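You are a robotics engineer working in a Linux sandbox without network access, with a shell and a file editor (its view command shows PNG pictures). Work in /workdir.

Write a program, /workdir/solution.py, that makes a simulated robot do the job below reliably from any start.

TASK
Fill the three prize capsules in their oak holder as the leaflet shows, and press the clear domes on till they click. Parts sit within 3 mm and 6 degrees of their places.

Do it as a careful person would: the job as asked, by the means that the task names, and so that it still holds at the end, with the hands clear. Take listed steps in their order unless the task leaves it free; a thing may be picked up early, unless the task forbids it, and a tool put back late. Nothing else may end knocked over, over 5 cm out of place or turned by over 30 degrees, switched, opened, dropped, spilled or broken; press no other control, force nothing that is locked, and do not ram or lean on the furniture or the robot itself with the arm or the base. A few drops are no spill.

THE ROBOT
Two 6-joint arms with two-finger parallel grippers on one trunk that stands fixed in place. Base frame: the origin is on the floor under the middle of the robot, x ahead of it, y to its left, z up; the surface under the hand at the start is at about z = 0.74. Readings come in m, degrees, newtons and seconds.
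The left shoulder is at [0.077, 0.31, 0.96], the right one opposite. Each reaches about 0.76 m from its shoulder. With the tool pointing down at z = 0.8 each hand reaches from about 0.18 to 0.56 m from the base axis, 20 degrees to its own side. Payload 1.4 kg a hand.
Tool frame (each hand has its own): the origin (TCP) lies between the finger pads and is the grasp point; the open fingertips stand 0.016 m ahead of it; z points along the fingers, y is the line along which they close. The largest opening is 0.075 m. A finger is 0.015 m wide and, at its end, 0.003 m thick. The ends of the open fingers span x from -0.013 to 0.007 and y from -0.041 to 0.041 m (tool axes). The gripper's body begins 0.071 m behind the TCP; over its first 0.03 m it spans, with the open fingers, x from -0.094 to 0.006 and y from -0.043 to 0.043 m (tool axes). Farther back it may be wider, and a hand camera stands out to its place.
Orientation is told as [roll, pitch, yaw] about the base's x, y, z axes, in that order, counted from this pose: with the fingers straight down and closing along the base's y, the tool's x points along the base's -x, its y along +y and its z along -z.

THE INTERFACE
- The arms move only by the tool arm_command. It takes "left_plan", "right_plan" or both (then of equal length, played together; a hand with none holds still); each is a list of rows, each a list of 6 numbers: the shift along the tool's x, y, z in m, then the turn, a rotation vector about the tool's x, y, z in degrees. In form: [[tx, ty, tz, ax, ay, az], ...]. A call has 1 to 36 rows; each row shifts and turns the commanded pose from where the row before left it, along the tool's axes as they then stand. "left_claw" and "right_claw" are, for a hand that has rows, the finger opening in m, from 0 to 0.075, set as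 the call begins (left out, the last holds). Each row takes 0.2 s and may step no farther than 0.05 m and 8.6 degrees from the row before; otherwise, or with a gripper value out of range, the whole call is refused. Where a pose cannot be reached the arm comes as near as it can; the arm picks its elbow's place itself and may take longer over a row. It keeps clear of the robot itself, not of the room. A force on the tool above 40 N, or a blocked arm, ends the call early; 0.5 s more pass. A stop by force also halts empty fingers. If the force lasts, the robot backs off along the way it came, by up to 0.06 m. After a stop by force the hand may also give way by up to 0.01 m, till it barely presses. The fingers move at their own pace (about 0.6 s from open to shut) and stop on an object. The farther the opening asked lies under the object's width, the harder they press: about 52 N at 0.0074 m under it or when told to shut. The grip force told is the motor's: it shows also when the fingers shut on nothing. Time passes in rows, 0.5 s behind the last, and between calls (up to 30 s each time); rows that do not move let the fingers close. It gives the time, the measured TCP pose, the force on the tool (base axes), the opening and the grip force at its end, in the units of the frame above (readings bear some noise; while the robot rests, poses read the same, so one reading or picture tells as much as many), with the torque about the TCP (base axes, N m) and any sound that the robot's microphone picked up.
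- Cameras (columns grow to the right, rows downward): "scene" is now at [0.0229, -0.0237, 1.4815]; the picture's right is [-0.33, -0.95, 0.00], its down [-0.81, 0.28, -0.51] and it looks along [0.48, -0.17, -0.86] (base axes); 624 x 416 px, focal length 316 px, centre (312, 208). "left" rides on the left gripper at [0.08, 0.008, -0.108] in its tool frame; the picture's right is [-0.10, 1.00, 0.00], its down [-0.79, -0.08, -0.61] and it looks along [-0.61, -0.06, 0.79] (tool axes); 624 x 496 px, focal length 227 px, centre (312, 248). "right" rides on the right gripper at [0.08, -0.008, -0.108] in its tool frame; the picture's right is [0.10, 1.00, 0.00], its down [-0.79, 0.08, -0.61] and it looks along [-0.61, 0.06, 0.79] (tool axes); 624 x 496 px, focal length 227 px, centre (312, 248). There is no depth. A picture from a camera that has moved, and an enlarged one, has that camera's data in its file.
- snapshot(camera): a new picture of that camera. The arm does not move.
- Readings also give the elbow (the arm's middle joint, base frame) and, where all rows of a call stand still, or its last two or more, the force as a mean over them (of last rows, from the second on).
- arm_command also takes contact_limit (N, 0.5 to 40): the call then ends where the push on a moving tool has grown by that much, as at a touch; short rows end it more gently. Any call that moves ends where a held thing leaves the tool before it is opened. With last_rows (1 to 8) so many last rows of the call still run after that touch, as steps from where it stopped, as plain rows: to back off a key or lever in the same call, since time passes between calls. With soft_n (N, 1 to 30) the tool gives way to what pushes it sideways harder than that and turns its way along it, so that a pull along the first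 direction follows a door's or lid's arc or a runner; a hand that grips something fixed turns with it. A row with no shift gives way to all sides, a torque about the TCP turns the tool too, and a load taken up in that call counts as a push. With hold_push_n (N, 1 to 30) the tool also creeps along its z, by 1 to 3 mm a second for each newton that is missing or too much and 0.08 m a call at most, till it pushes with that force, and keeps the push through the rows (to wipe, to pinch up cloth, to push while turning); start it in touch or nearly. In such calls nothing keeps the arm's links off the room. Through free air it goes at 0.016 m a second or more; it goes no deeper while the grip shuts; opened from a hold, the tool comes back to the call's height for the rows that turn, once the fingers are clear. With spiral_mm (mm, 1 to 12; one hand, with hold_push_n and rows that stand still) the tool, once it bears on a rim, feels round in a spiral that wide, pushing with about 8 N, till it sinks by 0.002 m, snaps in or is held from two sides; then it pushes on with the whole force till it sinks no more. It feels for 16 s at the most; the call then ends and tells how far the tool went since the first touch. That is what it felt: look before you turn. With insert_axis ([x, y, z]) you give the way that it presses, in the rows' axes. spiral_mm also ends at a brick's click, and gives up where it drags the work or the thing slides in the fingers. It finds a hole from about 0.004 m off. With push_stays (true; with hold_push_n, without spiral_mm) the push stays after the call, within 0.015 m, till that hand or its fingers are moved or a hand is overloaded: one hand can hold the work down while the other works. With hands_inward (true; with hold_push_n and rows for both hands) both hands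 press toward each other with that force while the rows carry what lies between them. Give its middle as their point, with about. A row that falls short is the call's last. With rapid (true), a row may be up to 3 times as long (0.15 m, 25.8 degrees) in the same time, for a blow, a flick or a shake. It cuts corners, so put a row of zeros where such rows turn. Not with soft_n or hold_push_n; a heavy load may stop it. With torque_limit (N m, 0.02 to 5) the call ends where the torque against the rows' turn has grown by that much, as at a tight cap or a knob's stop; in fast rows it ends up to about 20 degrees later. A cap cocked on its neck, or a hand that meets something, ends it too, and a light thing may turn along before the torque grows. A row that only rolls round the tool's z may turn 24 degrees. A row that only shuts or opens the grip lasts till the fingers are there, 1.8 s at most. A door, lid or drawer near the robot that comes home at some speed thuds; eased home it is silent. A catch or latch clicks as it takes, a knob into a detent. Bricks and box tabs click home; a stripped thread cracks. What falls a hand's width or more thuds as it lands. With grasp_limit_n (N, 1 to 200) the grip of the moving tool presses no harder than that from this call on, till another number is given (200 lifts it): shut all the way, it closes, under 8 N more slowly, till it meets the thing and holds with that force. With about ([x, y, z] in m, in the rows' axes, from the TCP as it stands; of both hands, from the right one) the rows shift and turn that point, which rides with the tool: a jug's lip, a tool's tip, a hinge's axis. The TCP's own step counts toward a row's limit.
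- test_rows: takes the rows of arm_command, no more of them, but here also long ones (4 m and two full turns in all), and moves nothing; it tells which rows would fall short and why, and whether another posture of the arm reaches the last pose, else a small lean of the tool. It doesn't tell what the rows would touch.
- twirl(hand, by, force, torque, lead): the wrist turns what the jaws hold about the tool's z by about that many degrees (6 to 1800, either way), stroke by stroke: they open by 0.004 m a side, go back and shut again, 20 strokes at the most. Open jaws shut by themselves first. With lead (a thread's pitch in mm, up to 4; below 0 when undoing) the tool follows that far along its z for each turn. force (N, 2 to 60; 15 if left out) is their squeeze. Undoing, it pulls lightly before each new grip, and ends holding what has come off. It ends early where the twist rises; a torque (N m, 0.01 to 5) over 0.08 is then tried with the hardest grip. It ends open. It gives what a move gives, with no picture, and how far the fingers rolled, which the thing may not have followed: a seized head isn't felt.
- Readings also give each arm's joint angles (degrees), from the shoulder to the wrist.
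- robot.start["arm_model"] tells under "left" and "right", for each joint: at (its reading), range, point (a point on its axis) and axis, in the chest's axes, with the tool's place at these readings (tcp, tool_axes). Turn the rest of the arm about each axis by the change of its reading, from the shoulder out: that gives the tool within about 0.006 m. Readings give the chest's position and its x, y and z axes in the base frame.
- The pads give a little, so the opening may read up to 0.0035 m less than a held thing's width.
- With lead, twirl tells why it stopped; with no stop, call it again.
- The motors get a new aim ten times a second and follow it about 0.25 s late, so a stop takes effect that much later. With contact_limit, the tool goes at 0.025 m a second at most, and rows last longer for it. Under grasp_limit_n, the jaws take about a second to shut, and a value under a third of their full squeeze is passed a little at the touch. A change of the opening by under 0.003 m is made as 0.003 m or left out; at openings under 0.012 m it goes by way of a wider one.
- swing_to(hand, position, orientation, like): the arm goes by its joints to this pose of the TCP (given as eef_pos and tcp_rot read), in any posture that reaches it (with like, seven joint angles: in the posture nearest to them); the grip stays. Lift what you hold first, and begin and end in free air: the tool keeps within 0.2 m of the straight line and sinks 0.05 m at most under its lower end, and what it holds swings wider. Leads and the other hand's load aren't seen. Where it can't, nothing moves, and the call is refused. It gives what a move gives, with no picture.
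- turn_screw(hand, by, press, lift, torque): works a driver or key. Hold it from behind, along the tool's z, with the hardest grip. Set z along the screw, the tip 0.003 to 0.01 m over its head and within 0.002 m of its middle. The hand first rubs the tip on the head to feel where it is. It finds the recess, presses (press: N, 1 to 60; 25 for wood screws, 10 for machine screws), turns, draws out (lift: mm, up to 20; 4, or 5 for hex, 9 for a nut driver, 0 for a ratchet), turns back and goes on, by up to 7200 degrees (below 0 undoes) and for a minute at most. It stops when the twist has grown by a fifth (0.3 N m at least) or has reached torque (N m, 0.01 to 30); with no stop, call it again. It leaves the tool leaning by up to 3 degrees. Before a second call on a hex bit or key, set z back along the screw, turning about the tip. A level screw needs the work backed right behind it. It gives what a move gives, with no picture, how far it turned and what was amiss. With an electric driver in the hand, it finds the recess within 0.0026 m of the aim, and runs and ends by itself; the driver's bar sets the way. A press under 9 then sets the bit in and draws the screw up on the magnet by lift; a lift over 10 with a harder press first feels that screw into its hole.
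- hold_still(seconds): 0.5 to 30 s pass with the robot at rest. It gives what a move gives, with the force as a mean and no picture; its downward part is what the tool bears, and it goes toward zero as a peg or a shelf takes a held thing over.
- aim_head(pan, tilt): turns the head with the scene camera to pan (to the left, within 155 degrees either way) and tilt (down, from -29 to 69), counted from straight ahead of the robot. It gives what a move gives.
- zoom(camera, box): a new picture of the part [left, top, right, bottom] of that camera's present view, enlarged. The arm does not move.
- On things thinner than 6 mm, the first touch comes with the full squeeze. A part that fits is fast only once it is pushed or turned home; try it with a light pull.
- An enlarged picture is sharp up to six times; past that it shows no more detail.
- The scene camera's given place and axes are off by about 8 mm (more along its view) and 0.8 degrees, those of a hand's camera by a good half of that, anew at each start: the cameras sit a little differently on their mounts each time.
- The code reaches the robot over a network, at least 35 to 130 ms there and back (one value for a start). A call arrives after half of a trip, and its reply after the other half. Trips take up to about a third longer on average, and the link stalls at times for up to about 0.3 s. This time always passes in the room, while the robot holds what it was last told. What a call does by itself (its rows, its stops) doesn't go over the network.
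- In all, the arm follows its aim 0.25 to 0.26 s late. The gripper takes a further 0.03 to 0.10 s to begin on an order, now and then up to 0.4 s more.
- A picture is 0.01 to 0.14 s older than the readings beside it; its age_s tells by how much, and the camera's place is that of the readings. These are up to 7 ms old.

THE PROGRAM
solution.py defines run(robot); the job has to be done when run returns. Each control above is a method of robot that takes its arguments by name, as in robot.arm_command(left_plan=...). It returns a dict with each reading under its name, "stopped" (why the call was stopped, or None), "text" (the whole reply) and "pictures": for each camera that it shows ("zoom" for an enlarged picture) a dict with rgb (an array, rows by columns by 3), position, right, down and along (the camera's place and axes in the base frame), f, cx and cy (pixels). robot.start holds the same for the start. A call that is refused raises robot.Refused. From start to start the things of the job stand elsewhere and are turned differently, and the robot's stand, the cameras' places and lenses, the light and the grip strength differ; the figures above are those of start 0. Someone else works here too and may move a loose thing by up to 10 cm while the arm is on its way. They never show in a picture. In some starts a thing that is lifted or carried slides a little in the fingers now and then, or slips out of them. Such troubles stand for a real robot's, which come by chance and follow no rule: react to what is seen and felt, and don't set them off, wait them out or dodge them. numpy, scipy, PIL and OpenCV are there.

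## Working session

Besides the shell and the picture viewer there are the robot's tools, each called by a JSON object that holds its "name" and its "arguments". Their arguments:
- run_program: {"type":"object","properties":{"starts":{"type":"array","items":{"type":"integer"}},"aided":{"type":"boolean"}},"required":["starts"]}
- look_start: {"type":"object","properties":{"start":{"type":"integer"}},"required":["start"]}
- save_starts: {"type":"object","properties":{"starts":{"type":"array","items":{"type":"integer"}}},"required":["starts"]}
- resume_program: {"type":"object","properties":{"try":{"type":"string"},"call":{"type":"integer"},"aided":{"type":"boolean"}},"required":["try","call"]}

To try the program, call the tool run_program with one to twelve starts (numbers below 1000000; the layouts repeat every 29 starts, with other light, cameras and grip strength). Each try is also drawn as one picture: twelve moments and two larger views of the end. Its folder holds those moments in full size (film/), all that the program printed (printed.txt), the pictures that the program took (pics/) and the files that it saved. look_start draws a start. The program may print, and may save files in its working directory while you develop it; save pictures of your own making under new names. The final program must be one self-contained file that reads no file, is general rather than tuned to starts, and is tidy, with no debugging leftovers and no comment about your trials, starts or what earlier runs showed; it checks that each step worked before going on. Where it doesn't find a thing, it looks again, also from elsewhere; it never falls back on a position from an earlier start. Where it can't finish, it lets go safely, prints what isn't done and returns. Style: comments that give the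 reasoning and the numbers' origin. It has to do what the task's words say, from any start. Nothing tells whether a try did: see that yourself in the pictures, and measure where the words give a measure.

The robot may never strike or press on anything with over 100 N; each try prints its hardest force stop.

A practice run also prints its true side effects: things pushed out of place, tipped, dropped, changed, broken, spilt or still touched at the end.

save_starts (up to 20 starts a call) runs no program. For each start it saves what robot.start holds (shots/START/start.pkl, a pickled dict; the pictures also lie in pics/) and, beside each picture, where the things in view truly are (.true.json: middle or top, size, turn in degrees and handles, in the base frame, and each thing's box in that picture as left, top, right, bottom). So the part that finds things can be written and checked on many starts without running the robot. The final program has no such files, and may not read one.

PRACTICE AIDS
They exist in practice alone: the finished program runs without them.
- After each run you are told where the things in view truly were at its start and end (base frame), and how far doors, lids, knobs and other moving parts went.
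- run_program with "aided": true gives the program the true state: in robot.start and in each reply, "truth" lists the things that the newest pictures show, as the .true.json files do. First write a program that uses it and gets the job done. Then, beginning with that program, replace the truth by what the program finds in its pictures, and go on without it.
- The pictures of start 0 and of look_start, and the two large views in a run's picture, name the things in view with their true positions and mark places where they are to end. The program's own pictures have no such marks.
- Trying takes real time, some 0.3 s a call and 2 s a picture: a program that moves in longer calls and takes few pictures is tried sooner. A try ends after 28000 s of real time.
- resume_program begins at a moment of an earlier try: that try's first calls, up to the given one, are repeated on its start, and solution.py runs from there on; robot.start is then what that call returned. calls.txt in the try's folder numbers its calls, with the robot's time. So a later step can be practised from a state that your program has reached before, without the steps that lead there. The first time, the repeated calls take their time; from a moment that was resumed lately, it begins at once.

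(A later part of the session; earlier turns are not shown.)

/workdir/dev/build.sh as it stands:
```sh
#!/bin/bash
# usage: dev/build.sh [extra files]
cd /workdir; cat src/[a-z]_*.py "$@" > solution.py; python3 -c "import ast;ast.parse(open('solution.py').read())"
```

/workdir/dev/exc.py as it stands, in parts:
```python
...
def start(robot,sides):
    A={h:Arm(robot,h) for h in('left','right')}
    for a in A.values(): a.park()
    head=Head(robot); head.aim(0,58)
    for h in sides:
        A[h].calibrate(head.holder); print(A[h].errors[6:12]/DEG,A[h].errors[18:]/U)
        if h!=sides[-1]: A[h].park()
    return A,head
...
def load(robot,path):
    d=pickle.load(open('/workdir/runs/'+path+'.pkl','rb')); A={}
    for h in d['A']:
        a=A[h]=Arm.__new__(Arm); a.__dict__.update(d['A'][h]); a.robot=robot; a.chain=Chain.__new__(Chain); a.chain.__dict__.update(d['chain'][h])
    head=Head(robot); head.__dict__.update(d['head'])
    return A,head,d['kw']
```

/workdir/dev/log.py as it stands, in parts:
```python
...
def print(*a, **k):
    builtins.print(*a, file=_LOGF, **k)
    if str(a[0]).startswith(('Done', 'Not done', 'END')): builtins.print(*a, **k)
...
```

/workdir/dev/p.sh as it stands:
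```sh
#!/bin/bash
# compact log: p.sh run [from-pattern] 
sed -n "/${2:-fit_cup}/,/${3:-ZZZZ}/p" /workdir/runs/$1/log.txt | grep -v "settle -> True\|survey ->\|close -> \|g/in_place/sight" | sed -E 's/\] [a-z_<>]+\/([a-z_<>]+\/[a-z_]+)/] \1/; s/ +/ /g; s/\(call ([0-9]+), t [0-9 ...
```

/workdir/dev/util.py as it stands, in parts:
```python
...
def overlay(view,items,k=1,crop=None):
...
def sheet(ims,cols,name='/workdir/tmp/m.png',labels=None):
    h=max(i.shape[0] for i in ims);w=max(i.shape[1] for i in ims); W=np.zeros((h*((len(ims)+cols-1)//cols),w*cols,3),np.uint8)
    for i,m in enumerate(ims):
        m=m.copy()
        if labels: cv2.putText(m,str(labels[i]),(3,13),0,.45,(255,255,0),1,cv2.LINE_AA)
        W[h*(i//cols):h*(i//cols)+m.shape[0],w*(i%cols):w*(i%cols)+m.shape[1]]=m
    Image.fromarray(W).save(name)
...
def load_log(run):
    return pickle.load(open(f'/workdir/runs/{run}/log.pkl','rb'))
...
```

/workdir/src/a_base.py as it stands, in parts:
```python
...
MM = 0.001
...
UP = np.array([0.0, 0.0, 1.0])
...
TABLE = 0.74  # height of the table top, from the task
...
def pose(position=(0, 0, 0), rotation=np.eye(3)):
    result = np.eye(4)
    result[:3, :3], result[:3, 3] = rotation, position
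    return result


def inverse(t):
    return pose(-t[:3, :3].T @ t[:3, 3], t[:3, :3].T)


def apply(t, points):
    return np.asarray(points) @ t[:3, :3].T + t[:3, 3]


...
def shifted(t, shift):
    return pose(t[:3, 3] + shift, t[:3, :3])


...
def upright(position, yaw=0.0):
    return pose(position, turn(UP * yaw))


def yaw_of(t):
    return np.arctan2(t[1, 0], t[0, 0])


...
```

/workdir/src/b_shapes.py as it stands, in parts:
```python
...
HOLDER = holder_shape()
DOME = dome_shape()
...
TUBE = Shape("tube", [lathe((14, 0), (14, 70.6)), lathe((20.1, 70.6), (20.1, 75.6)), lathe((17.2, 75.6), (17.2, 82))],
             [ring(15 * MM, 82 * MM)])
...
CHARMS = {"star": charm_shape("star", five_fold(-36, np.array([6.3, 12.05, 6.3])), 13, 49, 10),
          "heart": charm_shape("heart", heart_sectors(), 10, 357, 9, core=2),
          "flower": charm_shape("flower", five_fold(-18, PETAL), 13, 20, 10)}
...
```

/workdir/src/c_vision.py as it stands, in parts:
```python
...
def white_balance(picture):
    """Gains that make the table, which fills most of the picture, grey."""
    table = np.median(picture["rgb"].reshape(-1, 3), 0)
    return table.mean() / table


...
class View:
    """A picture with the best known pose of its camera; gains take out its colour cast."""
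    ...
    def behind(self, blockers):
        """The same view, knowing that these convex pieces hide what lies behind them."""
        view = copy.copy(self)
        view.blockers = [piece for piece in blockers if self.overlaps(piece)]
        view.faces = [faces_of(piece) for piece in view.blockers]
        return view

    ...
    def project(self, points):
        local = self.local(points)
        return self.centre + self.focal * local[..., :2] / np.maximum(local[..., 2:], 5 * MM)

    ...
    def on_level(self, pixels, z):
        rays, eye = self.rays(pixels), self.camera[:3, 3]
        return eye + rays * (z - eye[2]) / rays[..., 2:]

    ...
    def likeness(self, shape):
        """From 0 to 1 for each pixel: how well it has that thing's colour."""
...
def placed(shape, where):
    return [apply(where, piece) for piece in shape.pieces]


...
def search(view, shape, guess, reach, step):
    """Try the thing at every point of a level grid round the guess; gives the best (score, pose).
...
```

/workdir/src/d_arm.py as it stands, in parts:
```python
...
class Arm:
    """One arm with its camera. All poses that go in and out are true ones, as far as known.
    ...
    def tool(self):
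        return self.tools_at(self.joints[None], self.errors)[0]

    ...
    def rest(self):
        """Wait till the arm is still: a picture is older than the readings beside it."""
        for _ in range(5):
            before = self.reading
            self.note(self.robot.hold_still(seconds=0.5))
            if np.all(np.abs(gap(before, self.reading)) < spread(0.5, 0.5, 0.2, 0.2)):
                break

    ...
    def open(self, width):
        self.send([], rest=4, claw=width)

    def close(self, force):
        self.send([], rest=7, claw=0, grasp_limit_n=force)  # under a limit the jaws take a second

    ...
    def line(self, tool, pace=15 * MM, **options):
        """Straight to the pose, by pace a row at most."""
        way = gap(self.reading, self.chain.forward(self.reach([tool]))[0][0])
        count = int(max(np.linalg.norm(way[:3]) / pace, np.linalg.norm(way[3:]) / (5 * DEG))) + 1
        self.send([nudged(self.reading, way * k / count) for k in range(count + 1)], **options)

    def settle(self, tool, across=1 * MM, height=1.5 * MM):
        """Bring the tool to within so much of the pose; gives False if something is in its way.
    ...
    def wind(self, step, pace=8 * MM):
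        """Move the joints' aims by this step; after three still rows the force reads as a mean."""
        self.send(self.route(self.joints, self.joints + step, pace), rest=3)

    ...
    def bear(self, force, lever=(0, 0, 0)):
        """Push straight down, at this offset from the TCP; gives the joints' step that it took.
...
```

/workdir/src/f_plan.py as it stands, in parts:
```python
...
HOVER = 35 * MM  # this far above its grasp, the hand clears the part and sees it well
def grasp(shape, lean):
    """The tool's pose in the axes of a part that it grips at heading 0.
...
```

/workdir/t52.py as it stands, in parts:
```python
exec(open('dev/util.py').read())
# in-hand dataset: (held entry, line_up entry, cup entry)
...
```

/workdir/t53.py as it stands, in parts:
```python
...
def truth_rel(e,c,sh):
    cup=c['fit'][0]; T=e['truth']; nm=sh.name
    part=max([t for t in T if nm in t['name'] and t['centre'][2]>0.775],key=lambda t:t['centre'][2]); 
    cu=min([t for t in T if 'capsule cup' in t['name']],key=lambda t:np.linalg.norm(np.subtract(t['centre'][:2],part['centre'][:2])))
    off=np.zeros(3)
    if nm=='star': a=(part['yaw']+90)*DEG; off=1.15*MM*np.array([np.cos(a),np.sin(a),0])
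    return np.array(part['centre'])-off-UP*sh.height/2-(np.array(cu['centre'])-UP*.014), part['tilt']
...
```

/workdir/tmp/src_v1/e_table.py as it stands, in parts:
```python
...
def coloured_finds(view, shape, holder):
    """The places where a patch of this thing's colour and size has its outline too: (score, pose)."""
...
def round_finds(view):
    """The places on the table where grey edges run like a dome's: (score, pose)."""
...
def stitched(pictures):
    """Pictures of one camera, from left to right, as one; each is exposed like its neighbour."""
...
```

View /workdir/tmp/m.png

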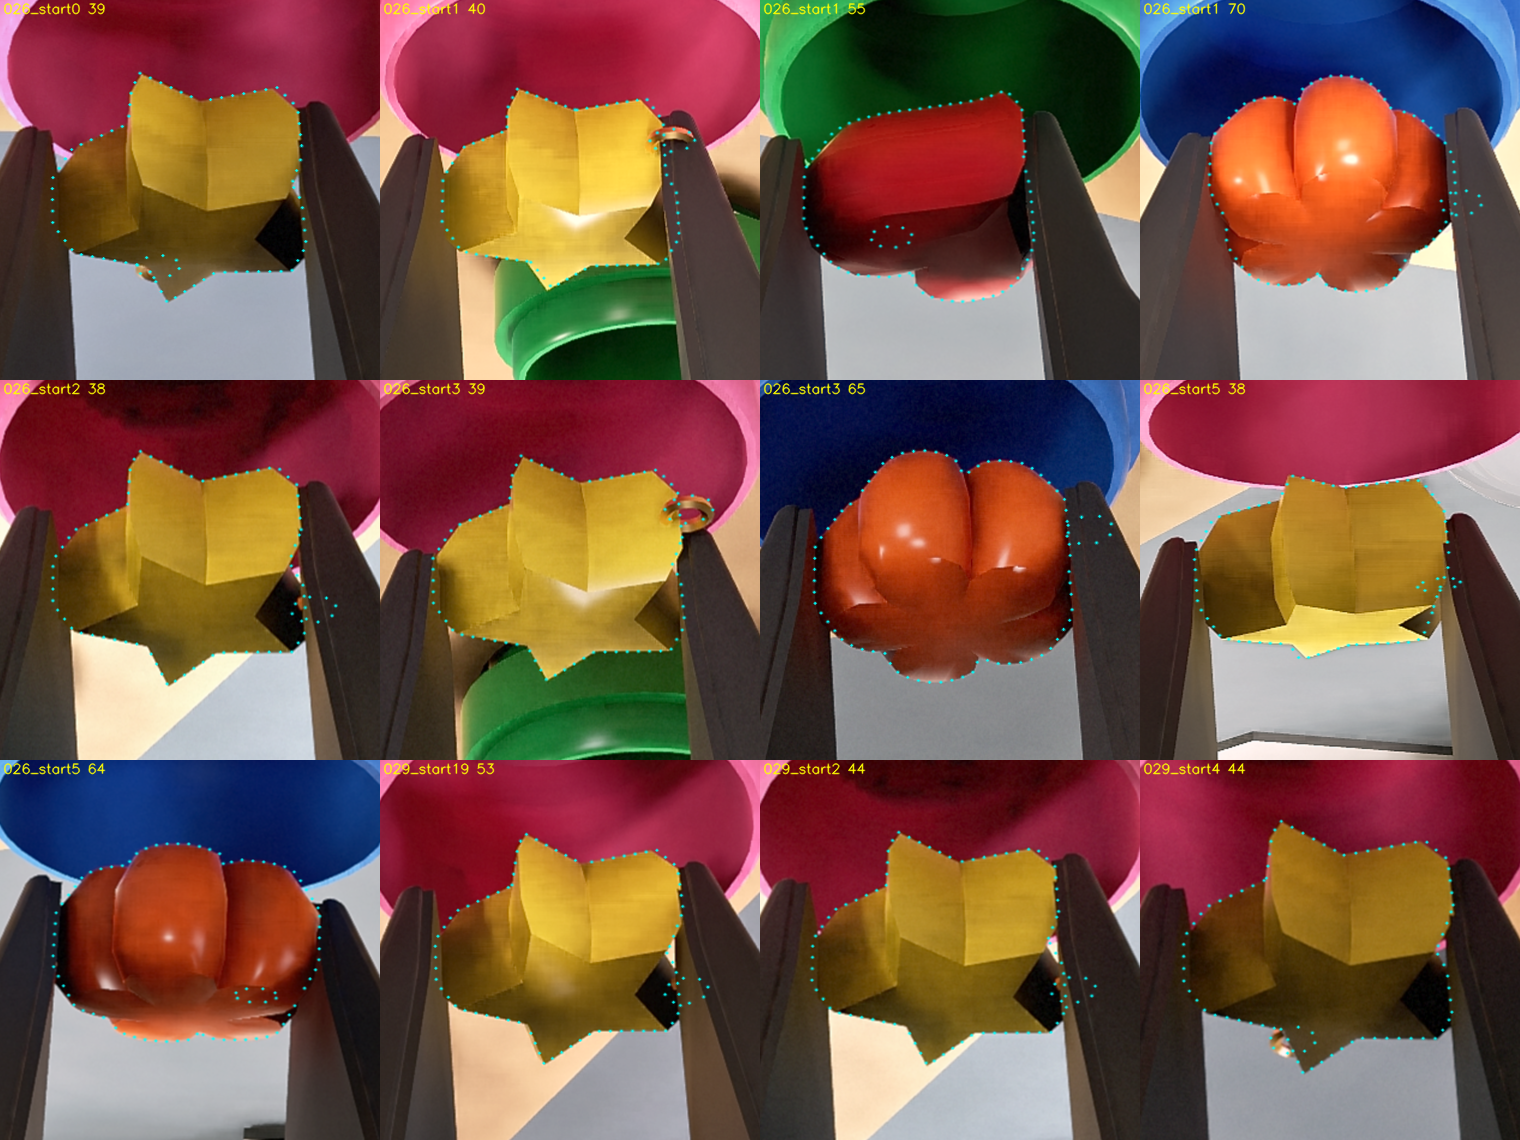

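```bash
cd /workdir && cat > t55.py <<'EOF'
exec(open('dev/util.py').read())
for run in sys.argv[1:]:
    L=load_log(run); last={}
    print(run)
    for i,e in enumerate(L):
        for t in e['truth'] or []:
            if 0.758<t['centre'][2]<0.79 and ('charm' in t['name'] or 'capsule cup' in t['name']):
                k=t['name'].split()[1]+(' %.2f'%t['centre'][1] if 'cup' in t['name'] else '')
                val=(np.array(t['centre'])*1000).round().astype(int).tolist()+[int(t['yaw']+90),t['tilt']]
                if 'charm' in t['name'] and k in last and np.abs(np.subtract(val,last[k])).max()>0: print('  ',i,e['call'],e['who'],k,last[k],'->',val)
                last[k]=val
EOF
python3 t55.py 030_start9; dev/p.sh 030_start9 "fit_dome" | cut -c1-130 | sed -n 16,40p
```

```text
030_start9
   51 215 g/in_place/sight star [460, 96, 789, 2, 2] -> [457, 95, 760, 11, 0]
   56 237 fit_charm/top_view/see_holder star [457, 95, 760, 11, 0] -> [461, 94, 760, 11, 0]
   60 259 fit_charm/top_view/see_holder star [461, 94, 760, 11, 0] -> [463, 95, 760, 10, 0]
   64 276 fit_charm/top_view/see_holder star [463, 95, 760, 10, 0] -> [462, 93, 760, -1, 0]
   76 313 g/in_place/sight heart [459, 19, 789, -14, 1] -> [459, 17, 760, -4, 0]
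   81 337 fit_charm/top_view/see_holder heart [459, 17, 760, -4, 0] -> [460, 17, 760, -4, 0]
   85 361 fit_charm/top_view/see_holder heart [460, 17, 760, -4, 0] -> [462, 18, 760, -4, 0]
   102 420 fit_charm/top_view/see_holder flower [459, -52, 760, -50, 0] -> [457, -53, 760, 1, 0]
   106 441 fit_charm/top_view/see_holder flower [457, -53, 760, 1, 0] -> [457, -56, 760, 1, 0]
   110 457 fit_charm/top_view/see_holder flower [457, -56, 760, 1, 0] -> [458, -55, 760, 1, 0]
   121 518 reach_for/hover/sight star [462, 93, 760, -1, 0] -> [463, 93, 760, 0, 0]
   126 542 reach_for/hover/sight heart [462, 18, 760, -4, 0] -> [461, 18, 760, -4, 0]
   127 563 reach_for/hover/sight heart [461, 18, 760, -4, 0] -> [457, 22, 760, 4, 0]
   132 597 reach_for/hover/sight flower [458, -55, 760, 1, 0] -> [458, -54, 760, 1, 0]
carry dome at [ 389. -119. 740.] put_dome right cost 0.2 lean 20 goal [456.7 19.4] yaw 10 #515
 [121] hover/sight dome sup 0.59 vis 1.00 off [ 1.5 -0.2 1.5 -0.1 0.1 -0. ] at [ 390.5 -119.2 741.5] yaw -0.0
 [122] held/in_hand dome sup 0.81 vis 0.87 off [-0.4 -0.1 -0.3 -0.1 -0.4 -0. ] at [-0.4 -0.1 -0.3] yaw -28.8
 [123] put_dome/see_holder holder sup 0.94 vis 0.55 off [ 0. 0.1 -0. -0. 0.1 0.1] at [456.7 19.6 740. ] yaw -0.6
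 [124] line_up/in_hand dome sup 0.81 vis 0.87 off [ 0.1 0.1 -0.1 0.1 -0.1 -0. ] at [ 0.1 0.1 -0.1] yaw -28.8
 [125] see_cup/sight green cup sup 0.85 vis 1.00 off [ 0. -0.3 0.5 0.2 0.2 -0. ] at [456.7 19.2 751.5] yaw -0.7
 line_up -> goal moved [ 0. -0.3 0.5]
 covered -> True TRUTH [0.46, 0.019, 0.788] yaw -33 tilt 0
 [126] hover/sight dome sup 0.71 vis 1.00 off [-0.9 -1.5 2.5 -0. 0.1 -0. ] at [455.9 17.9 775.5] yaw -0.7
 !! call 551 arm_command None ['heard: snap']
 press -> True n 6 clicks 2
achieve == fit_dome #554
 covered -> False TRUTH [0.46, 0.019, 0.787] yaw -34 tilt 0
carry dome at [607. 37. 740.] put_dome left cost 2.3 lean 32 goal [455.8 -55.6] yaw -6 #559
 [127] hover/sight dome sup 0.61 vis 1.00 off [-0.6 -1. 0.8 0.3 0.2 -0. ] at [606.4 36. 740.8] yaw 0.0
 [128] held/in_hand dome sup 0.55 vis 0.88 off [-0.7 0.2 2.3 0.6 -0.5 0. ] at [-0.7 0.2 2.3] yaw 45.7
 [129] put_dome/see_holder holder sup 0.99 vis 0.23 off [-0.2 -0.5 0.6 -0.2 0.5 -0.3] at [456.6 19. 740.6] yaw -1.0
 [130] line_up/in_hand dome sup 0.61 vis 0.88 off [ 0.3 0. -0.2 -0. -0.3 -0. ] at [ 0.3 0. -0.2] yaw 45.7
 [131] see_cup/sight blue cup sup 0.94 vis 1.00 off [ 0.5 0.5 0.4 0.3 0.1 -0. ] at [456.3 -55. 751.4] yaw -0.7
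 line_up -> goal moved [0.5 0.5 0.4]
 covered -> True TRUTH [0.459, -0.054, 0.788] yaw 226 tilt 0
 [132] hover/sight dome sup 0.76 vis 1.00 off [-2.3 0.3 2.9 0. 0.3 0. ] at [453.4 -55.3 775.9] yaw -0.7
 !! call 606 arm_command None ['heard: snap']
 press -> True n 5 clicks 1
Done: three capsules are filled and clicked shut.
```

```bash
cd /workdir && python3 t55.py 026_start0 026_start1 026_start3 026_start4 026_start5 029_start2 029_start4 029_start19 030_start10 | grep -E "start|hover/sight|in_hand|see_cup|put_dome" | sed 's/reach_for.hover.//' | awk '/start/ || $2>380'; grep -n "^5[45][0-9] " runs/030_start9/calls.txt | head -16
```

```text
026_start0
026_start1
026_start3
026_start4
026_start5
   90 410 bring/held/in_hand star [510, 147, 760, 0, 0] -> [509, 147, 760, 0, 0]
029_start2
   105 450 sight heart [461, 72, 760, 0, 0] -> [460, 72, 760, 0, 0]
   106 469 sight heart [460, 72, 760, 0, 0] -> [461, 71, 760, 0, 0]
029_start4
   99 399 sight star [461, 93, 760, 0, 0] -> [461, 94, 760, 0, 0]
   100 421 sight star [461, 94, 760, 0, 0] -> [462, 93, 760, -2, 0]
   106 476 sight heart [461, 20, 760, 3, 0] -> [461, 20, 760, 4, 0]
029_start19
   119 540 sight heart [460, 19, 760, -1, 0] -> [459, 21, 760, -1, 0]
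030_start10
   97 385 sight star [511, 194, 760, 3, 0] -> [512, 194, 760, 3, 0]
   98 406 sight star [512, 194, 760, 3, 0] -> [513, 194, 760, 3, 0]
   104 460 sight heart [511, 120, 760, 1, 0] -> [512, 120, 760, 0, 0]
   109 498 sight flower [508, 45, 760, -4, 0] -> [508, 46, 760, -4, 0]
540:540 1004.0 s arm_command
541:541 1005.1 s hold_still
542:542 1005.3 s zoom
543:543 1007.4 s arm_command
544:544 1009.6 s arm_command
545:545 1011.0 s arm_command
546:546 1013.6 s arm_command
547:547 1015.8 s arm_command
548:548 1018.6 s arm_command
549:549 1020.4 s arm_command
550:550 1022.4 s arm_command
551:551 1024.2 s arm_command
552:552 1027.8 s arm_command
553:553 1029.4 s arm_command
554:554 1031.2 s arm_command
555:555 1032.5 s arm_command
```

```bash
cd /workdir && sed -n '/TRUTH \[0.46, 0.019, 0.788\]/,/press/p' runs/030_start9/log.txt | cut -c1-150; cat > t56.py <<'EOF'
import re,sys
print(open('runs/030_start9/calls.txt').read()[:300])
EOF
python3 t56.py; ls runs/030_start9/pics | tail -22 | head -12
```

```text
   covered -> True TRUTH [0.46, 0.019, 0.788] yaw -33 tilt 0
   survey -> dome(607,36) tube(505,394)
   [126] reach_for/hover/sight dome sup 0.71 vis 1.00 off [-0.9 -1.5  2.5 -0.   0.1 -0. ] at [455.9  17.9 775.5] yaw -0.7
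   settle -> True n 0 miss [ 0.4  0.9  0.5 -0.1 -0.1  0.1] F [-0.5, 0.9, -0.1]
   settle -> True n 1 miss [ 0.1  0.2  0.8  0.1  0.2 -0. ] F [-0.3, 0.0, 0.4]
   close -> width 43.5
   !! call 551 arm_command None ['heard: snap']
   press -> True n 6 clicks 2
1 4.0 s arm_command
2 9.8 s arm_command
3 11.0 s aim_head
4 12.1 s hold_still
5 12.2 s snapshot
6 13.9 s zoom
7 14.3 s zoom
8 14.4 s zoom
9 24.7 s arm_command
10 25.8 s hold_still
11 25.9 s zoom
12 27.3 s hold_still
13 27.4 s zoom
14 31.5 s arm_command
15 32.6 s hold_still
16 32.7 s zoom
17 37.3 s a
610_zoom.json
610_zoom.png
611_zoom.json
611_zoom.png
612_zoom.json
612_zoom.png
616_zoom.json
616_zoom.png
626_zoom.json
626_zoom.png
627_zoom.json
627_zoom.png
```

```bash
cd /workdir && cat > dev/ex12.py <<'EOF'

def run(robot):
    np.set_printoptions(linewidth=200, suppress=True, precision=1)
    robot.start['pictures'] = dict(robot.start.get('pictures') or {}, right=robot.snapshot(camera='right')['pictures']['right'])
    print(list(robot.start)[:40]) if 'arm_model' not in robot.start else 0
    arm = Arm(robot, 'right')
    def show(tag):
        r = robot.zoom(camera='right', box=[212, 130, 412, 289]); out = []
        for t in r['truth']:
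            if abs(t['centre'][0] - .46) < .012 and abs(t['centre'][1] - .02) < .012: out.append('%s %s y%d t%d' % (t['name'].split()[1], (np.array(t['centre']) * 1000).round().astype(int), t['yaw'] + 90, t['tilt']))
        q = arm.reply
        print(tag, ' | '.join(sorted(out)), 'F', np.array(q.get('right_mean force', [0])), 'T', q['right_wrist_torque'], 'tcp', arm.reading[:3, 3] / MM, q['right_tcp_rot'], 'c', arm.clicks)
    show('start')
    arm.close(40); show('closed')
    lean = np.arccos(-arm.tool[2, 2]); foot = apply(arm.tool @ inverse(grasp(DOME, lean)), [0, 0, 0])
    lever = foot - arm.tool[:3, 3]; wound = np.zeros(6)
    for f in (6, 12, 16, 19, 22, 25, 28):
        if not arm.clicks: wound += arm.bear(f, lever); show('bear %d' % f)
    arm.wind(-wound, 15 * MM); show('unwound')
    arm.open(0.058); show('open')
    arm.line(shifted(arm.tool, UP * HOVER), pace=10 * MM); show('up')
EOF
dev/build.sh dev/ex12.py
```

```text
(no output)
```

{"name": "resume_program", "arguments": {"try": "030_start9", "call": 545, "aided": true}}

```text
start 9: the program ran to its end; ended at 1041 s after 24 calls; force stops 0; side effects: none; picture: runs/034_start9/film.png
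truly, at the start (base frame, m): capsule cup middle [0.37, 0.144, 0.754], turned -18.0 degrees; puffy star charm middle [0.585, 0.124, 0.746], turned 17.0 degrees; capsule cup middle [0.515, 0.2, 0.754], turned -42.0 degrees; puffy heart charm middle [0.414, -0.015, 0.746], turned 159.0 degrees; capsule cup middle [0.589, 0.37, 0.754], turned 12.0 degrees; puffy flower charm middle [0.631, -0.036, 0.746], turned 149.0 degrees; capsule dome middle [0.503, -0.216, 0.754], turned 133.0 degrees; capsule dome middle [0.61, 0.039, 0.754], turned 142.0 degrees; capsule dome middle [0.397, -0.119, 0.754], turned -133.0 degrees; dispenser tube middle [0.505, 0.395, 0.781], turned -90.0 degrees; gumball bead middle [0.425, 0.445, 0.764], turned -90.0 degrees; puffy butterfly charm middle [0.551, -0.01, 0.746], turned -78.0 degrees; gumball bead middle [0.425, 0.495, 0.764], turned -90.0 degrees; bead rest middle [0.425, 0.495, 0.747], turned -90.0 degrees; dispenser lid middle [0.505, 0.47, 0.746], turned -90.0 degrees; gumball bead middle [0.425, 0.545, 0.764], turned -90.0 degrees
truly, at the end (base frame, m): capsule cup middle [0.461, 0.094, 0.765], turned -29.0 degrees; puffy star charm middle [0.463, 0.093, 0.76], turned -90.0 degrees; capsule cup middle [0.46, 0.019, 0.765], turned -64.0 degrees; puffy heart charm middle [0.461, 0.018, 0.76], turned -94.0 degrees; capsule cup middle [0.46, -0.055, 0.765], turned 13.0 degrees; capsule dome middle [0.461, 0.094, 0.787], turned 169.0 degrees; capsule dome middle [0.61, 0.039, 0.754], turned 142.0 degrees; capsule dome middle [0.46, 0.019, 0.788], turned -123.0 degrees; puffy butterfly charm middle [0.551, -0.01, 0.746], turned -78.0 degrees; capsule leaflet middle [0.782, 0.065, 0.873], turned -90.0 degrees; dispenser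 tube middle [0.505, 0.395, 0.781], turned -90.0 degrees; gumball bead middle [0.425, 0.445, 0.764], turned -90.0 degrees
start cup [460  19 765] y26 t0 | dome [460  19 788] y-33 t0 | heart [461  18 760] y-4 t0 F [ 0.2 -0.3 -0.2] T [0.0, -0.05, -0.01] tcp [ 235.4 -519.5  998. ] [1.1, 1.4, 1.2] c 0
closed cup [460  19 765] y26 t0 | dome [460  19 788] y-33 t0 | heart [461  18 760] y-4 t0 F [ 0.2 -0.1  0.1] T [-0.04, 0.0, 0.01] tcp [ 235.1 -519.7  998. ] [1.1, 1.3, 1.3] c 0
bear 6 cup [460  19 765] y26 t0 | dome [460  19 788] y-33 t0 | heart [461  18 760] y-4 t0 F [-0.6  0.2  0.2] T [-0.01, 0.03, 0.0] tcp [ 237.4 -519.6  991.8] [1.5, 0.9, 1.4] c 0
bear 12 cup [460  19 765] y26 t0 | dome [460  19 788] y-33 t0 | heart [461  18 760] y-4 t0 F [-0.1  0.1  0.1] T [0.01, 0.0, 0.03] tcp [ 240.1 -516.6  977.4] [3.7, 1.2, 1.4] c 0
bear 16 cup [460  19 765] y26 t0 | dome [460  19 788] y-33 t0 | heart [461  18 760] y-4 t0 F [-0.1  0.3  0.3] T [0.01, 0.03, 0.0] tcp [ 247.  -516.4  955.3] [6.5, 1.0, 1.4] c 0
bear 19 cup [460  19 765] y26 t0 | dome [460  19 788] y-33 t0 | heart [461  18 760] y-4 t0 F [-0.  -0.4  0.5] T [-0.02, -0.01, -0.03] tcp [ 255.2 -517.8  927.7] [8.2, 0.3, 1.4] c 0
bear 22 cup [460  19 765] y26 t0 | dome [460  19 788] y-33 t0 | heart [461  18 760] y-4 t0 F [-0.4 -0.2  0.1] T [-0.01, -0.02, 0.01] tcp [ 264.8 -522.1  896.4] [8.9, -0.8, 1.8] c 0
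bear 25 cup [460  19 765] y26 t0 | dome [460  19 788] y-33 t0 | heart [461  18 760] y-4 t0 F [-0.3  0.1 -0. ] T [-0.01, 0.02, 0.02] tcp [ 270.9 -523.2  858.7] [10.5, -1.3, 2.5] c 0
bear 28 cup [460  19 765] y26 t0 | dome [460  19 788] y-33 t0 | heart [461  18 760] y-4 t0 F [ 0.1 -0.3  0.2] T [0.03, 0.04, 0.03] tcp [ 274.8 -523.4  817.4] [11.0, -2.2, 3.6] c 0
unwound cup [460  19 765] y26 t0 | dome [460  19 788] y-33 t0 | heart [461  18 760] y-4 t0 F [ 0.6 -0.7  0.1] T [-0.01, 0.0, 0.02] tcp [ 235.7 -519.7  998.5] [1.3, 1.3, 1.3] c 0
open cup [460  19 765] y26 t0 | dome [460  19 788] y-33 t0 | heart [461  18 760] y-4 t0 F [-0.   0.2 -0.2] T [-0.05, -0.01, -0.01] tcp [ 235.7 -519.4  998.6] [1.3, 1.4, 1.4] c 0
up cup [460  19 765] y26 t0 | dome [460  19 788] y-33 t0 | heart [461  18 760] y-4 t0 F [0] T [0.0, -0.02, 0.0] tcp [ 235.1 -518.8 1024.3] [0.9, 1.0, 1.3] c 0
```

```bash
cd /workdir && sed -i "s/'right'/'left'/g; s/right_/left_/g; s/right=/left=/" dev/ex12.py && dev/build.sh dev/ex12.py
```

```text
(no output)
```

{"name": "resume_program", "arguments": {"try": "030_start9", "call": 545, "aided": true}}

```text
start 9: the program ran to its end; ended at 1032 s after 20 calls; force stops 0; side effects: none; picture: runs/035_start9/film.png
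truly, at the start (base frame, m): capsule cup middle [0.37, 0.144, 0.754], turned -18.0 degrees; puffy star charm middle [0.585, 0.124, 0.746], turned 17.0 degrees; capsule cup middle [0.515, 0.2, 0.754], turned -42.0 degrees; puffy heart charm middle [0.414, -0.015, 0.746], turned 159.0 degrees; capsule cup middle [0.589, 0.37, 0.754], turned 12.0 degrees; puffy flower charm middle [0.631, -0.036, 0.746], turned 149.0 degrees; capsule dome middle [0.503, -0.216, 0.754], turned 133.0 degrees; capsule dome middle [0.61, 0.039, 0.754], turned 142.0 degrees; capsule dome middle [0.397, -0.119, 0.754], turned -133.0 degrees; dispenser tube middle [0.505, 0.395, 0.781], turned -90.0 degrees; gumball bead middle [0.425, 0.445, 0.764], turned -90.0 degrees; puffy butterfly charm middle [0.551, -0.01, 0.746], turned -78.0 degrees; gumball bead middle [0.425, 0.495, 0.764], turned -90.0 degrees; bead rest middle [0.425, 0.495, 0.747], turned -90.0 degrees; dispenser lid middle [0.505, 0.47, 0.746], turned -90.0 degrees; gumball bead middle [0.425, 0.545, 0.764], turned -90.0 degrees
truly, at the end (base frame, m): capsule cup middle [0.461, 0.094, 0.765], turned -29.0 degrees; puffy star charm middle [0.463, 0.093, 0.76], turned -90.0 degrees; capsule cup middle [0.46, 0.02, 0.765], turned -63.0 degrees; puffy heart charm middle [0.458, 0.021, 0.76], turned -94.0 degrees; capsule cup middle [0.46, -0.055, 0.765], turned 13.0 degrees; puffy flower charm middle [0.458, -0.055, 0.76], turned -89.0 degrees; capsule dome middle [0.461, 0.094, 0.787], turned 169.0 degrees; capsule dome middle [0.61, 0.039, 0.754], turned 142.0 degrees; capsule dome middle [0.46, 0.02, 0.787], turned -124.0 degrees; puffy butterfly charm middle [0.551, -0.01, 0.746], turned -78.0 degrees; capsule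 leaflet middle [0.782, 0.065, 0.873], turned -90.0 degrees
start cup [460  19 765] y26 t0 | dome [460  19 788] y-33 t0 | heart [461  18 760] y-4 t0 F [ 0.7 -0.5  0.5] T [0.0, 0.04, -0.01] tcp [456.7  23.4 794.7] [-1.5, -18.7, -35.0] c 0
closed cup [459  19 765] y28 t0 | dome [459  18 788] y-34 t0 | heart [458  20 760] y-3 t0 F [-0.2  0.2  0.1] T [0.0, 0.01, 0.05] tcp [455.9  24.2 793.1] [-1.4, -18.2, -35.0] c 0
bear 6 cup [460  19 765] y28 t0 | dome [459  18 788] y-34 t0 | heart [458  20 760] y-3 t0 F [-0.9  0.7  5.3] T [-0.03, -0.02, -0.01] tcp [455.3  24.6 791.9] [-1.3, -18.0, -35.0] c 0
bear 12 cup [459  19 765] y28 t0 | dome [459  19 788] y-34 t0 | heart [458  20 760] y-3 t0 F [-0.2 -0.  10.4] T [-0.02, -0.07, -0.01] tcp [454.1  25.8 790.9] [-1.3, -17.7, -34.9] c 0
bear 16 cup [459  19 765] y28 t0 | dome [459  19 788] y-34 t0 | heart [457  21 760] y-3 t0 F [ 0.8 -0.5 16.4] T [-0.02, -0.12, 0.02] tcp [452.7  26.4 789.8] [-1.0, -17.7, -34.9] c 0
bear 19 cup [459  19 765] y28 t0 | dome [459  19 788] y-34 t0 | heart [458  21 760] y-3 t0 F [ 0.3 -0.2 18. ] T [0.03, -0.11, -0.02] tcp [453.6  26.7 789.5] [-1.0, -17.8, -34.9] c 0
bear 22 cup [459  19 765] y28 t0 | dome [459  19 787] y-34 t0 | heart [458  21 760] y-3 t0 F [-0.2 -0.1 20.2] T [-0.11, 0.0, -0.02] tcp [453.6  27.8 788.1] [-0.7, -17.8, -34.9] c 1
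unwound cup [460  19 766] y27 t1 | dome [461  18 788] y-34 t1 | heart [459  20 761] y-4 t1 F [-1.5  1.4  0.2] T [0.04, -0.02, 0.01] tcp [457.   23.9 792.9] [-1.1, -17.6, -35.2] c 1
open cup [460  20 765] y27 t0 | dome [460  20 787] y-34 t0 | heart [458  21 760] y-4 t0 F [-0.7  0.7  0.2] T [0.01, -0.01, 0.05] tcp [458.7  21.7 793.7] [-1.2, -18.0, -35.2] c 1
up cup [460  20 765] y27 t0 | dome [460  20 787] y-34 t0 | heart [458  21 760] y-4 t0 F [ 0.6  0.2 -0.5] T [0.01, -0.04, -0.01] tcp [458.   22.1 821.8] [-1.2, -17.6, -35.2] c 1
```

```bash
cd /workdir && cat > dev/ex12.py <<'EOF'

def run(robot):
    np.set_printoptions(linewidth=200, suppress=True, precision=1)
    robot.start['pictures'] = dict(robot.start.get('pictures') or {}, left=robot.snapshot(camera='left')['pictures']['left'])
    arm = Arm(robot, 'left')
    def st():
        r = robot.zoom(camera='left', box=[212, 130, 412, 289]); out = {}
        for t in r['truth']:
            if abs(t['centre'][0] - .46) < .012 and abs(t['centre'][1] - .02) < .012: out[t['name'].split()[1]] = '%d,%d,%d' % (round(t['centre'][0] * 1000 - 460), round(t['centre'][1] * 1000 - 20), t['yaw'] + 90)
        return out.get('heart')
    T0 = arm.tool
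    for mode in (2, 6, 40, 'steps'):
        out = [st()]
        for k in range(4):
            arm.line(T0 @ pose([0, (1.5 if k % 2 else -1.5) * MM, 0])); arm.settle(T0 @ pose([0, (1.5 if k % 2 else -1.5) * MM, 0]), .5 * MM)
            t = arm.reply['t']
            if mode == 'steps':
                for w in (50, 47, 44): arm.open(w * MM)
            elif mode < 40:
                arm.close(mode)
            out.append('(%.1f w%.1f)' % (arm.reply['t'] - t, arm.width / MM))
            arm.close(40); out.append('c ' + st() + ' f%.0f' % arm.reply['left_finger_force'])
            arm.open(0.058); out.append('o ' + st())
        print(mode, ' '.join(out))
EOF
dev/build.sh dev/ex12.py
```

```text
(no output)
```

{"name": "resume_program", "arguments": {"try": "030_start9", "call": 545, "aided": true}}

```text
start 9: the program ran to its end; ended at 1208 s after 162 calls; force stops 0; side effects: none; picture: runs/036_start9/film.png
truly, at the start (base frame, m): capsule cup middle [0.37, 0.144, 0.754], turned -18.0 degrees; puffy star charm middle [0.585, 0.124, 0.746], turned 17.0 degrees; capsule cup middle [0.515, 0.2, 0.754], turned -42.0 degrees; puffy heart charm middle [0.414, -0.015, 0.746], turned 159.0 degrees; capsule cup middle [0.589, 0.37, 0.754], turned 12.0 degrees; puffy flower charm middle [0.631, -0.036, 0.746], turned 149.0 degrees; capsule dome middle [0.503, -0.216, 0.754], turned 133.0 degrees; capsule dome middle [0.61, 0.039, 0.754], turned 142.0 degrees; capsule dome middle [0.397, -0.119, 0.754], turned -133.0 degrees; dispenser tube middle [0.505, 0.395, 0.781], turned -90.0 degrees; gumball bead middle [0.425, 0.445, 0.764], turned -90.0 degrees; puffy butterfly charm middle [0.551, -0.01, 0.746], turned -78.0 degrees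; gumball bead middle [0.425, 0.495, 0.764], turned -90.0 degrees; bead rest middle [0.425, 0.495, 0.747], turned -90.0 degrees; dispenser lid middle [0.505, 0.47, 0.746], turned -90.0 degrees; gumball bead middle [0.425, 0.545, 0.764], turned -90.0 degrees
truly, at the end (base frame, m): capsule cup middle [0.461, 0.094, 0.765], turned -29.0 degrees; puffy star charm middle [0.463, 0.093, 0.76], turned -90.0 degrees; capsule cup middle [0.459, 0.019, 0.765], turned -60.0 degrees; puffy heart charm middle [0.46, 0.018, 0.76], turned -90.0 degrees; capsule cup middle [0.46, -0.055, 0.765], turned 13.0 degrees; capsule dome middle [0.461, 0.094, 0.787], turned 169.0 degrees; capsule dome middle [0.61, 0.039, 0.754], turned 142.0 degrees; capsule dome middle [0.459, 0.019, 0.788], turned -122.0 degrees; puffy butterfly charm middle [0.551, -0.01, 0.746], turned -78.0 degrees; capsule leaflet middle [0.782, 0.065, 0.873], turned -90.0 degrees
2 1,-2,-4 (2.9 w44.2) c -1,-2,0 f33 o -1,-2,0 (3.0 w44.2) c -1,-2,0 f32 o -1,-2,0 (3.0 w44.2) c -1,-2,0 f32 o -1,-2,0 (3.0 w44.2) c 0,-2,0 f32 o 0,-2,0
6 0,-2,0 (3.0 w43.9) c 0,-2,-1 f33 o 0,-2,-1 (3.1 w43.9) c 0,-2,-1 f34 o 0,-2,-1 (3.0 w43.9) c 0,-2,-1 f33 o 0,-2,-1 (3.0 w43.9) c 0,-2,-1 f34 o 0,-2,-1
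40 0,-2,-1 (0.0 w58.5) c 0,-2,0 f36 o 0,-2,0 (0.0 w58.5) c 0,-2,0 f36 o 0,-2,0 (0.0 w58.5) c 0,-2,0 f36 o 0,-2,0 (0.0 w58.5) c 0,-2,0 f36 o 0,-2,0
steps 0,-2,0 (4.4 w44.2) c 0,-2,0 f33 o 0,-2,0 (4.2 w44.2) c 0,-2,0 f33 o 0,-2,0 (4.4 w44.2) c 0,-2,0 f33 o 0,-2,0 (4.4 w44.2) c 0,-2,0 f34 o 0,-2,0
```

```bash
cd /workdir && python3 - <<'EOF'
s=open('dev/ex12.py').read()
s=s.replace("1.5 if k % 2 else -1.5","3.5 if k % 2 else -3.5").replace("out.append('(%.1f w%.1f)' % (arm.reply['t'] - t, arm.width / MM))","out.append('| s ' + st())").replace("out.append('c ' + st() + ' f%.0f' % arm.reply['left_finger_force'])","out.append('c ' + st())")
s=s.replace("(2, 6, 40, 'steps')","(1, 4, 40, 'steps')").replace("(50, 47, 44)","(53, 50, 47, 44)").replace("range(4)","range(5)")
open('dev/ex12.py','w').write(s)
EOF
dev/build.sh dev/ex12.py
```

```text
(no output)
```

{"name": "resume_program", "arguments": {"try": "030_start9", "call": 545, "aided": true}}

```text
start 9: the program ran to its end; ended at 1255 s after 215 calls; force stops 0; side effects: none; picture: runs/037_start9/film.png
truly, at the start (base frame, m): capsule cup middle [0.37, 0.144, 0.754], turned -18.0 degrees; puffy star charm middle [0.585, 0.124, 0.746], turned 17.0 degrees; capsule cup middle [0.515, 0.2, 0.754], turned -42.0 degrees; puffy heart charm middle [0.414, -0.015, 0.746], turned 159.0 degrees; capsule cup middle [0.589, 0.37, 0.754], turned 12.0 degrees; puffy flower charm middle [0.631, -0.036, 0.746], turned 149.0 degrees; capsule dome middle [0.503, -0.216, 0.754], turned 133.0 degrees; capsule dome middle [0.61, 0.039, 0.754], turned 142.0 degrees; capsule dome middle [0.397, -0.119, 0.754], turned -133.0 degrees; dispenser tube middle [0.505, 0.395, 0.781], turned -90.0 degrees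; gumball bead middle [0.425, 0.445, 0.764], turned -90.0 degrees; puffy butterfly charm middle [0.551, -0.01, 0.746], turned -78.0 degrees; gumball bead middle [0.425, 0.495, 0.764], turned -90.0 degrees; bead rest middle [0.425, 0.495, 0.747], turned -90.0 degrees; dispenser lid middle [0.505, 0.47, 0.746], turned -90.0 degrees; gumball bead middle [0.425, 0.545, 0.764], turned -90.0 degrees
truly, at the end (base frame, m): capsule cup middle [0.461, 0.094, 0.765], turned -29.0 degrees; puffy star charm middle [0.463, 0.093, 0.76], turned -90.0 degrees; capsule cup middle [0.46, 0.019, 0.765], turned -60.0 degrees; puffy heart charm middle [0.46, 0.02, 0.76], turned -84.0 degrees; capsule cup middle [0.46, -0.055, 0.765], turned 13.0 degrees; capsule dome middle [0.461, 0.094, 0.787], turned 169.0 degrees; capsule dome middle [0.61, 0.039, 0.754], turned 142.0 degrees; capsule dome middle [0.46, 0.019, 0.788], turned -139.0 degrees; puffy butterfly charm middle [0.551, -0.01, 0.746], turned -78.0 degrees; capsule leaflet middle [0.782, 0.065, 0.873], turned -90.0 degrees
1 1,-2,-4 | s 0,-3,-1 c 0,-3,-1 o 0,-3,-1 | s 1,-1,-1 c 1,-1,-1 o 1,-1,-1 | s -1,-2,0 c 0,-2,0 o -1,-3,1 | s 0,-2,1 c 0,-2,1 o 0,-2,1 | s -1,-3,0 c -1,-3,0 o -1,-3,0
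4 -1,-3,0 | s -1,-3,1 c -1,-3,1 o 0,-3,1 | s 1,-2,1 c 1,-2,1 o 1,-2,1 | s -1,-4,2 c -1,-4,2 o -1,-4,2 | s 0,-3,1 c 0,-3,1 o 0,-3,1 | s -1,-4,2 c -1,-4,2 o -1,-4,2
40 -1,-4,2 | s -1,-4,2 c -1,-4,2 o -1,-4,2 | s -1,-4,2 c -1,1,6 o -1,1,6 | s -1,1,6 c -1,-1,7 o -1,-1,7 | s -1,-1,7 c -1,-1,6 o -1,-1,6 | s -1,-1,6 c -1,-1,6 o -1,-1,6
steps -1,-1,6 | s -2,-1,6 c -2,-1,6 o -2,-1,6 | s 0,0,5 c 0,0,5 o 0,0,5 | s -1,0,6 c -1,0,6 o -1,0,6 | s -1,0,5 c 0,1,5 o 0,1,5 | s 0,0,6 c 0,0,6 o 0,0,6
```

```bash
cd /workdir && cat > t57.py <<'EOF'
exec(open('dev/util.py').read())
def pic(f):
    j=json.load(open(f[:-4]+'.json')); return dict(j,rgb=np.array(Image.open(f).convert('RGB')))
def panoramas(run):
    """(view, holder) of each survey of a run"""
    L=load_log(run); e=[x for x in L if x['shape']=='HOLDER'][0]; found=e['fit'][0]
    holder=upright([*found[:2,3],TABLE],yaw_of(found)); cam=holder@inverse(found)@e['camera']
    fs=sorted(glob.glob(f'runs/{run}/pics/*zoom.json'),key=lambda f:int(f.split('/')[-1].split('_')[0])); J=[json.load(open(f)) for f in fs]; out=[]
    for a,b,fa,fb in zip(J,J[1:],fs,fs[1:]):
        if a['position'][2]>1.3 and b['position'][2]>1.3 and abs(a['f']-b['f'])<5 and a['cx']>550 and b['cx']<70 and abs(a['cy']-b['cy'])<3:
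            out.append((fa[:-5]+'.png',fb[:-5]+'.png'))
    def view(k):
        P=[pic(f) for f in out[k]]; return View(stitched(P),cam,white_balance(P[0]))
    return view,len(out),holder
if __name__=='__main__':
    view,n,h=panoramas('030_start8'); v=view(0); ims=[]
    for score,where in round_finds(v.behind(placed(HOLDER,h))):
        foot = v.on_level(v.project(where[:3, 3] + UP * 12 * MM), TABLE + 76 * MM) - UP * 76 * MM
        ts,tube=search(v,TUBE,upright(foot),8*MM,1*MM); print('%.2f %.2f'%(score,ts),where[:2,3],tube[:2,3])
        if where[1,3]>.3 and where[0,3]<.7: ims+= [overlay(v,[],4,(tube[:3,3]+UP*.04,380)),overlay(v,[(TUBE,tube)],4,(tube[:3,3]+UP*.04,380))]
    view,n,h=panoramas('030_start23'); print(n); v=view(7); p=np.array([.542,.139,.746])
    ims+=[overlay(v,[],4,(p,380))]
    print([(round(s,2),w[:3,3]) for s,w in coloured_finds(v.behind(placed(HOLDER,h)),CHARMS['flower'],h)])
    lk=v.likeness(CHARMS['flower']); c=v.project(p); ims.append(cv2.resize(np.dstack([cv2.getRectSubPix(np.uint8(lk*255),(95,95),tuple(map(float,c)))]*3),None,fx=4,fy=4,interpolation=0))
    sheet(ims,4)
EOF
python3 t57.py
```

```text
0.90 0.45 [ 0.62 -0.4 ] [ 0.57 -0.37]
0.82 0.67 [0.61 0.37] [0.56 0.34]
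0.80 0.47 [ 0.43 -0.1 ] [ 0.39 -0.09]
0.80 0.51 [ 0.45 -0.28] [ 0.42 -0.25]
0.60 -0.00 [0.73 0.26] [0.67 0.24]
0.52 0.05 [ 0.71 -0.17] [ 0.64 -0.15]
0.52 0.01 [ 0.73 -0.27] [ 0.66 -0.24]
0.49 0.01 [ 0.73 -0.03] [ 0.66 -0.02]
0.49 -0.01 [ 0.73 -0.35] [ 0.67 -0.33]
0.47 0.12 [0.57 0.42] [0.51 0.38]
0.47 0.23 [0.57 0.5 ] [0.52 0.45]
0.47 0.04 [ 0.73 -0.6 ] [ 0.67 -0.55]
0.47 0.27 [0.55 0.29] [0.5  0.26]
0.46 0.06 [0.74 0.09] [0.67 0.08]
0.44 -0.02 [0.74 0.45] [0.67 0.42]
0.43 -0.01 [ 0.73 -0.4 ] [ 0.66 -0.36]
0.43 0.26 [ 0.64 -0.02] [ 0.58 -0.02]
0.43 0.03 [ 0.73 -0.49] [ 0.67 -0.45]
0.43 -0.04 [0.74 0.33] [0.67 0.3 ]
0.43 -0.07 [0.74 0.39] [0.67 0.36]
0.43 0.11 [0.73 0.6 ] [0.66 0.56]
0.43 0.01 [0.74 0.52] [0.67 0.47]
0.36 0.28 [0.53 0.13] [0.48 0.11]
0.34 -0.05 [ 0.72 -0.11] [ 0.65 -0.1 ]
0.34 0.04 [ 0.61 -0.07] [ 0.55 -0.07]
0.32 0.27 [ 0.23 -0.14] [ 0.22 -0.13]
12
[(np.float64(0.6), array([0.71, 0.7 , 0.74])), (np.float64(0.51), array([0.71, 0.51, 0.74])), (np.float64(0.11), array([ 0.5 , -0.  ,  0.75]))]
```

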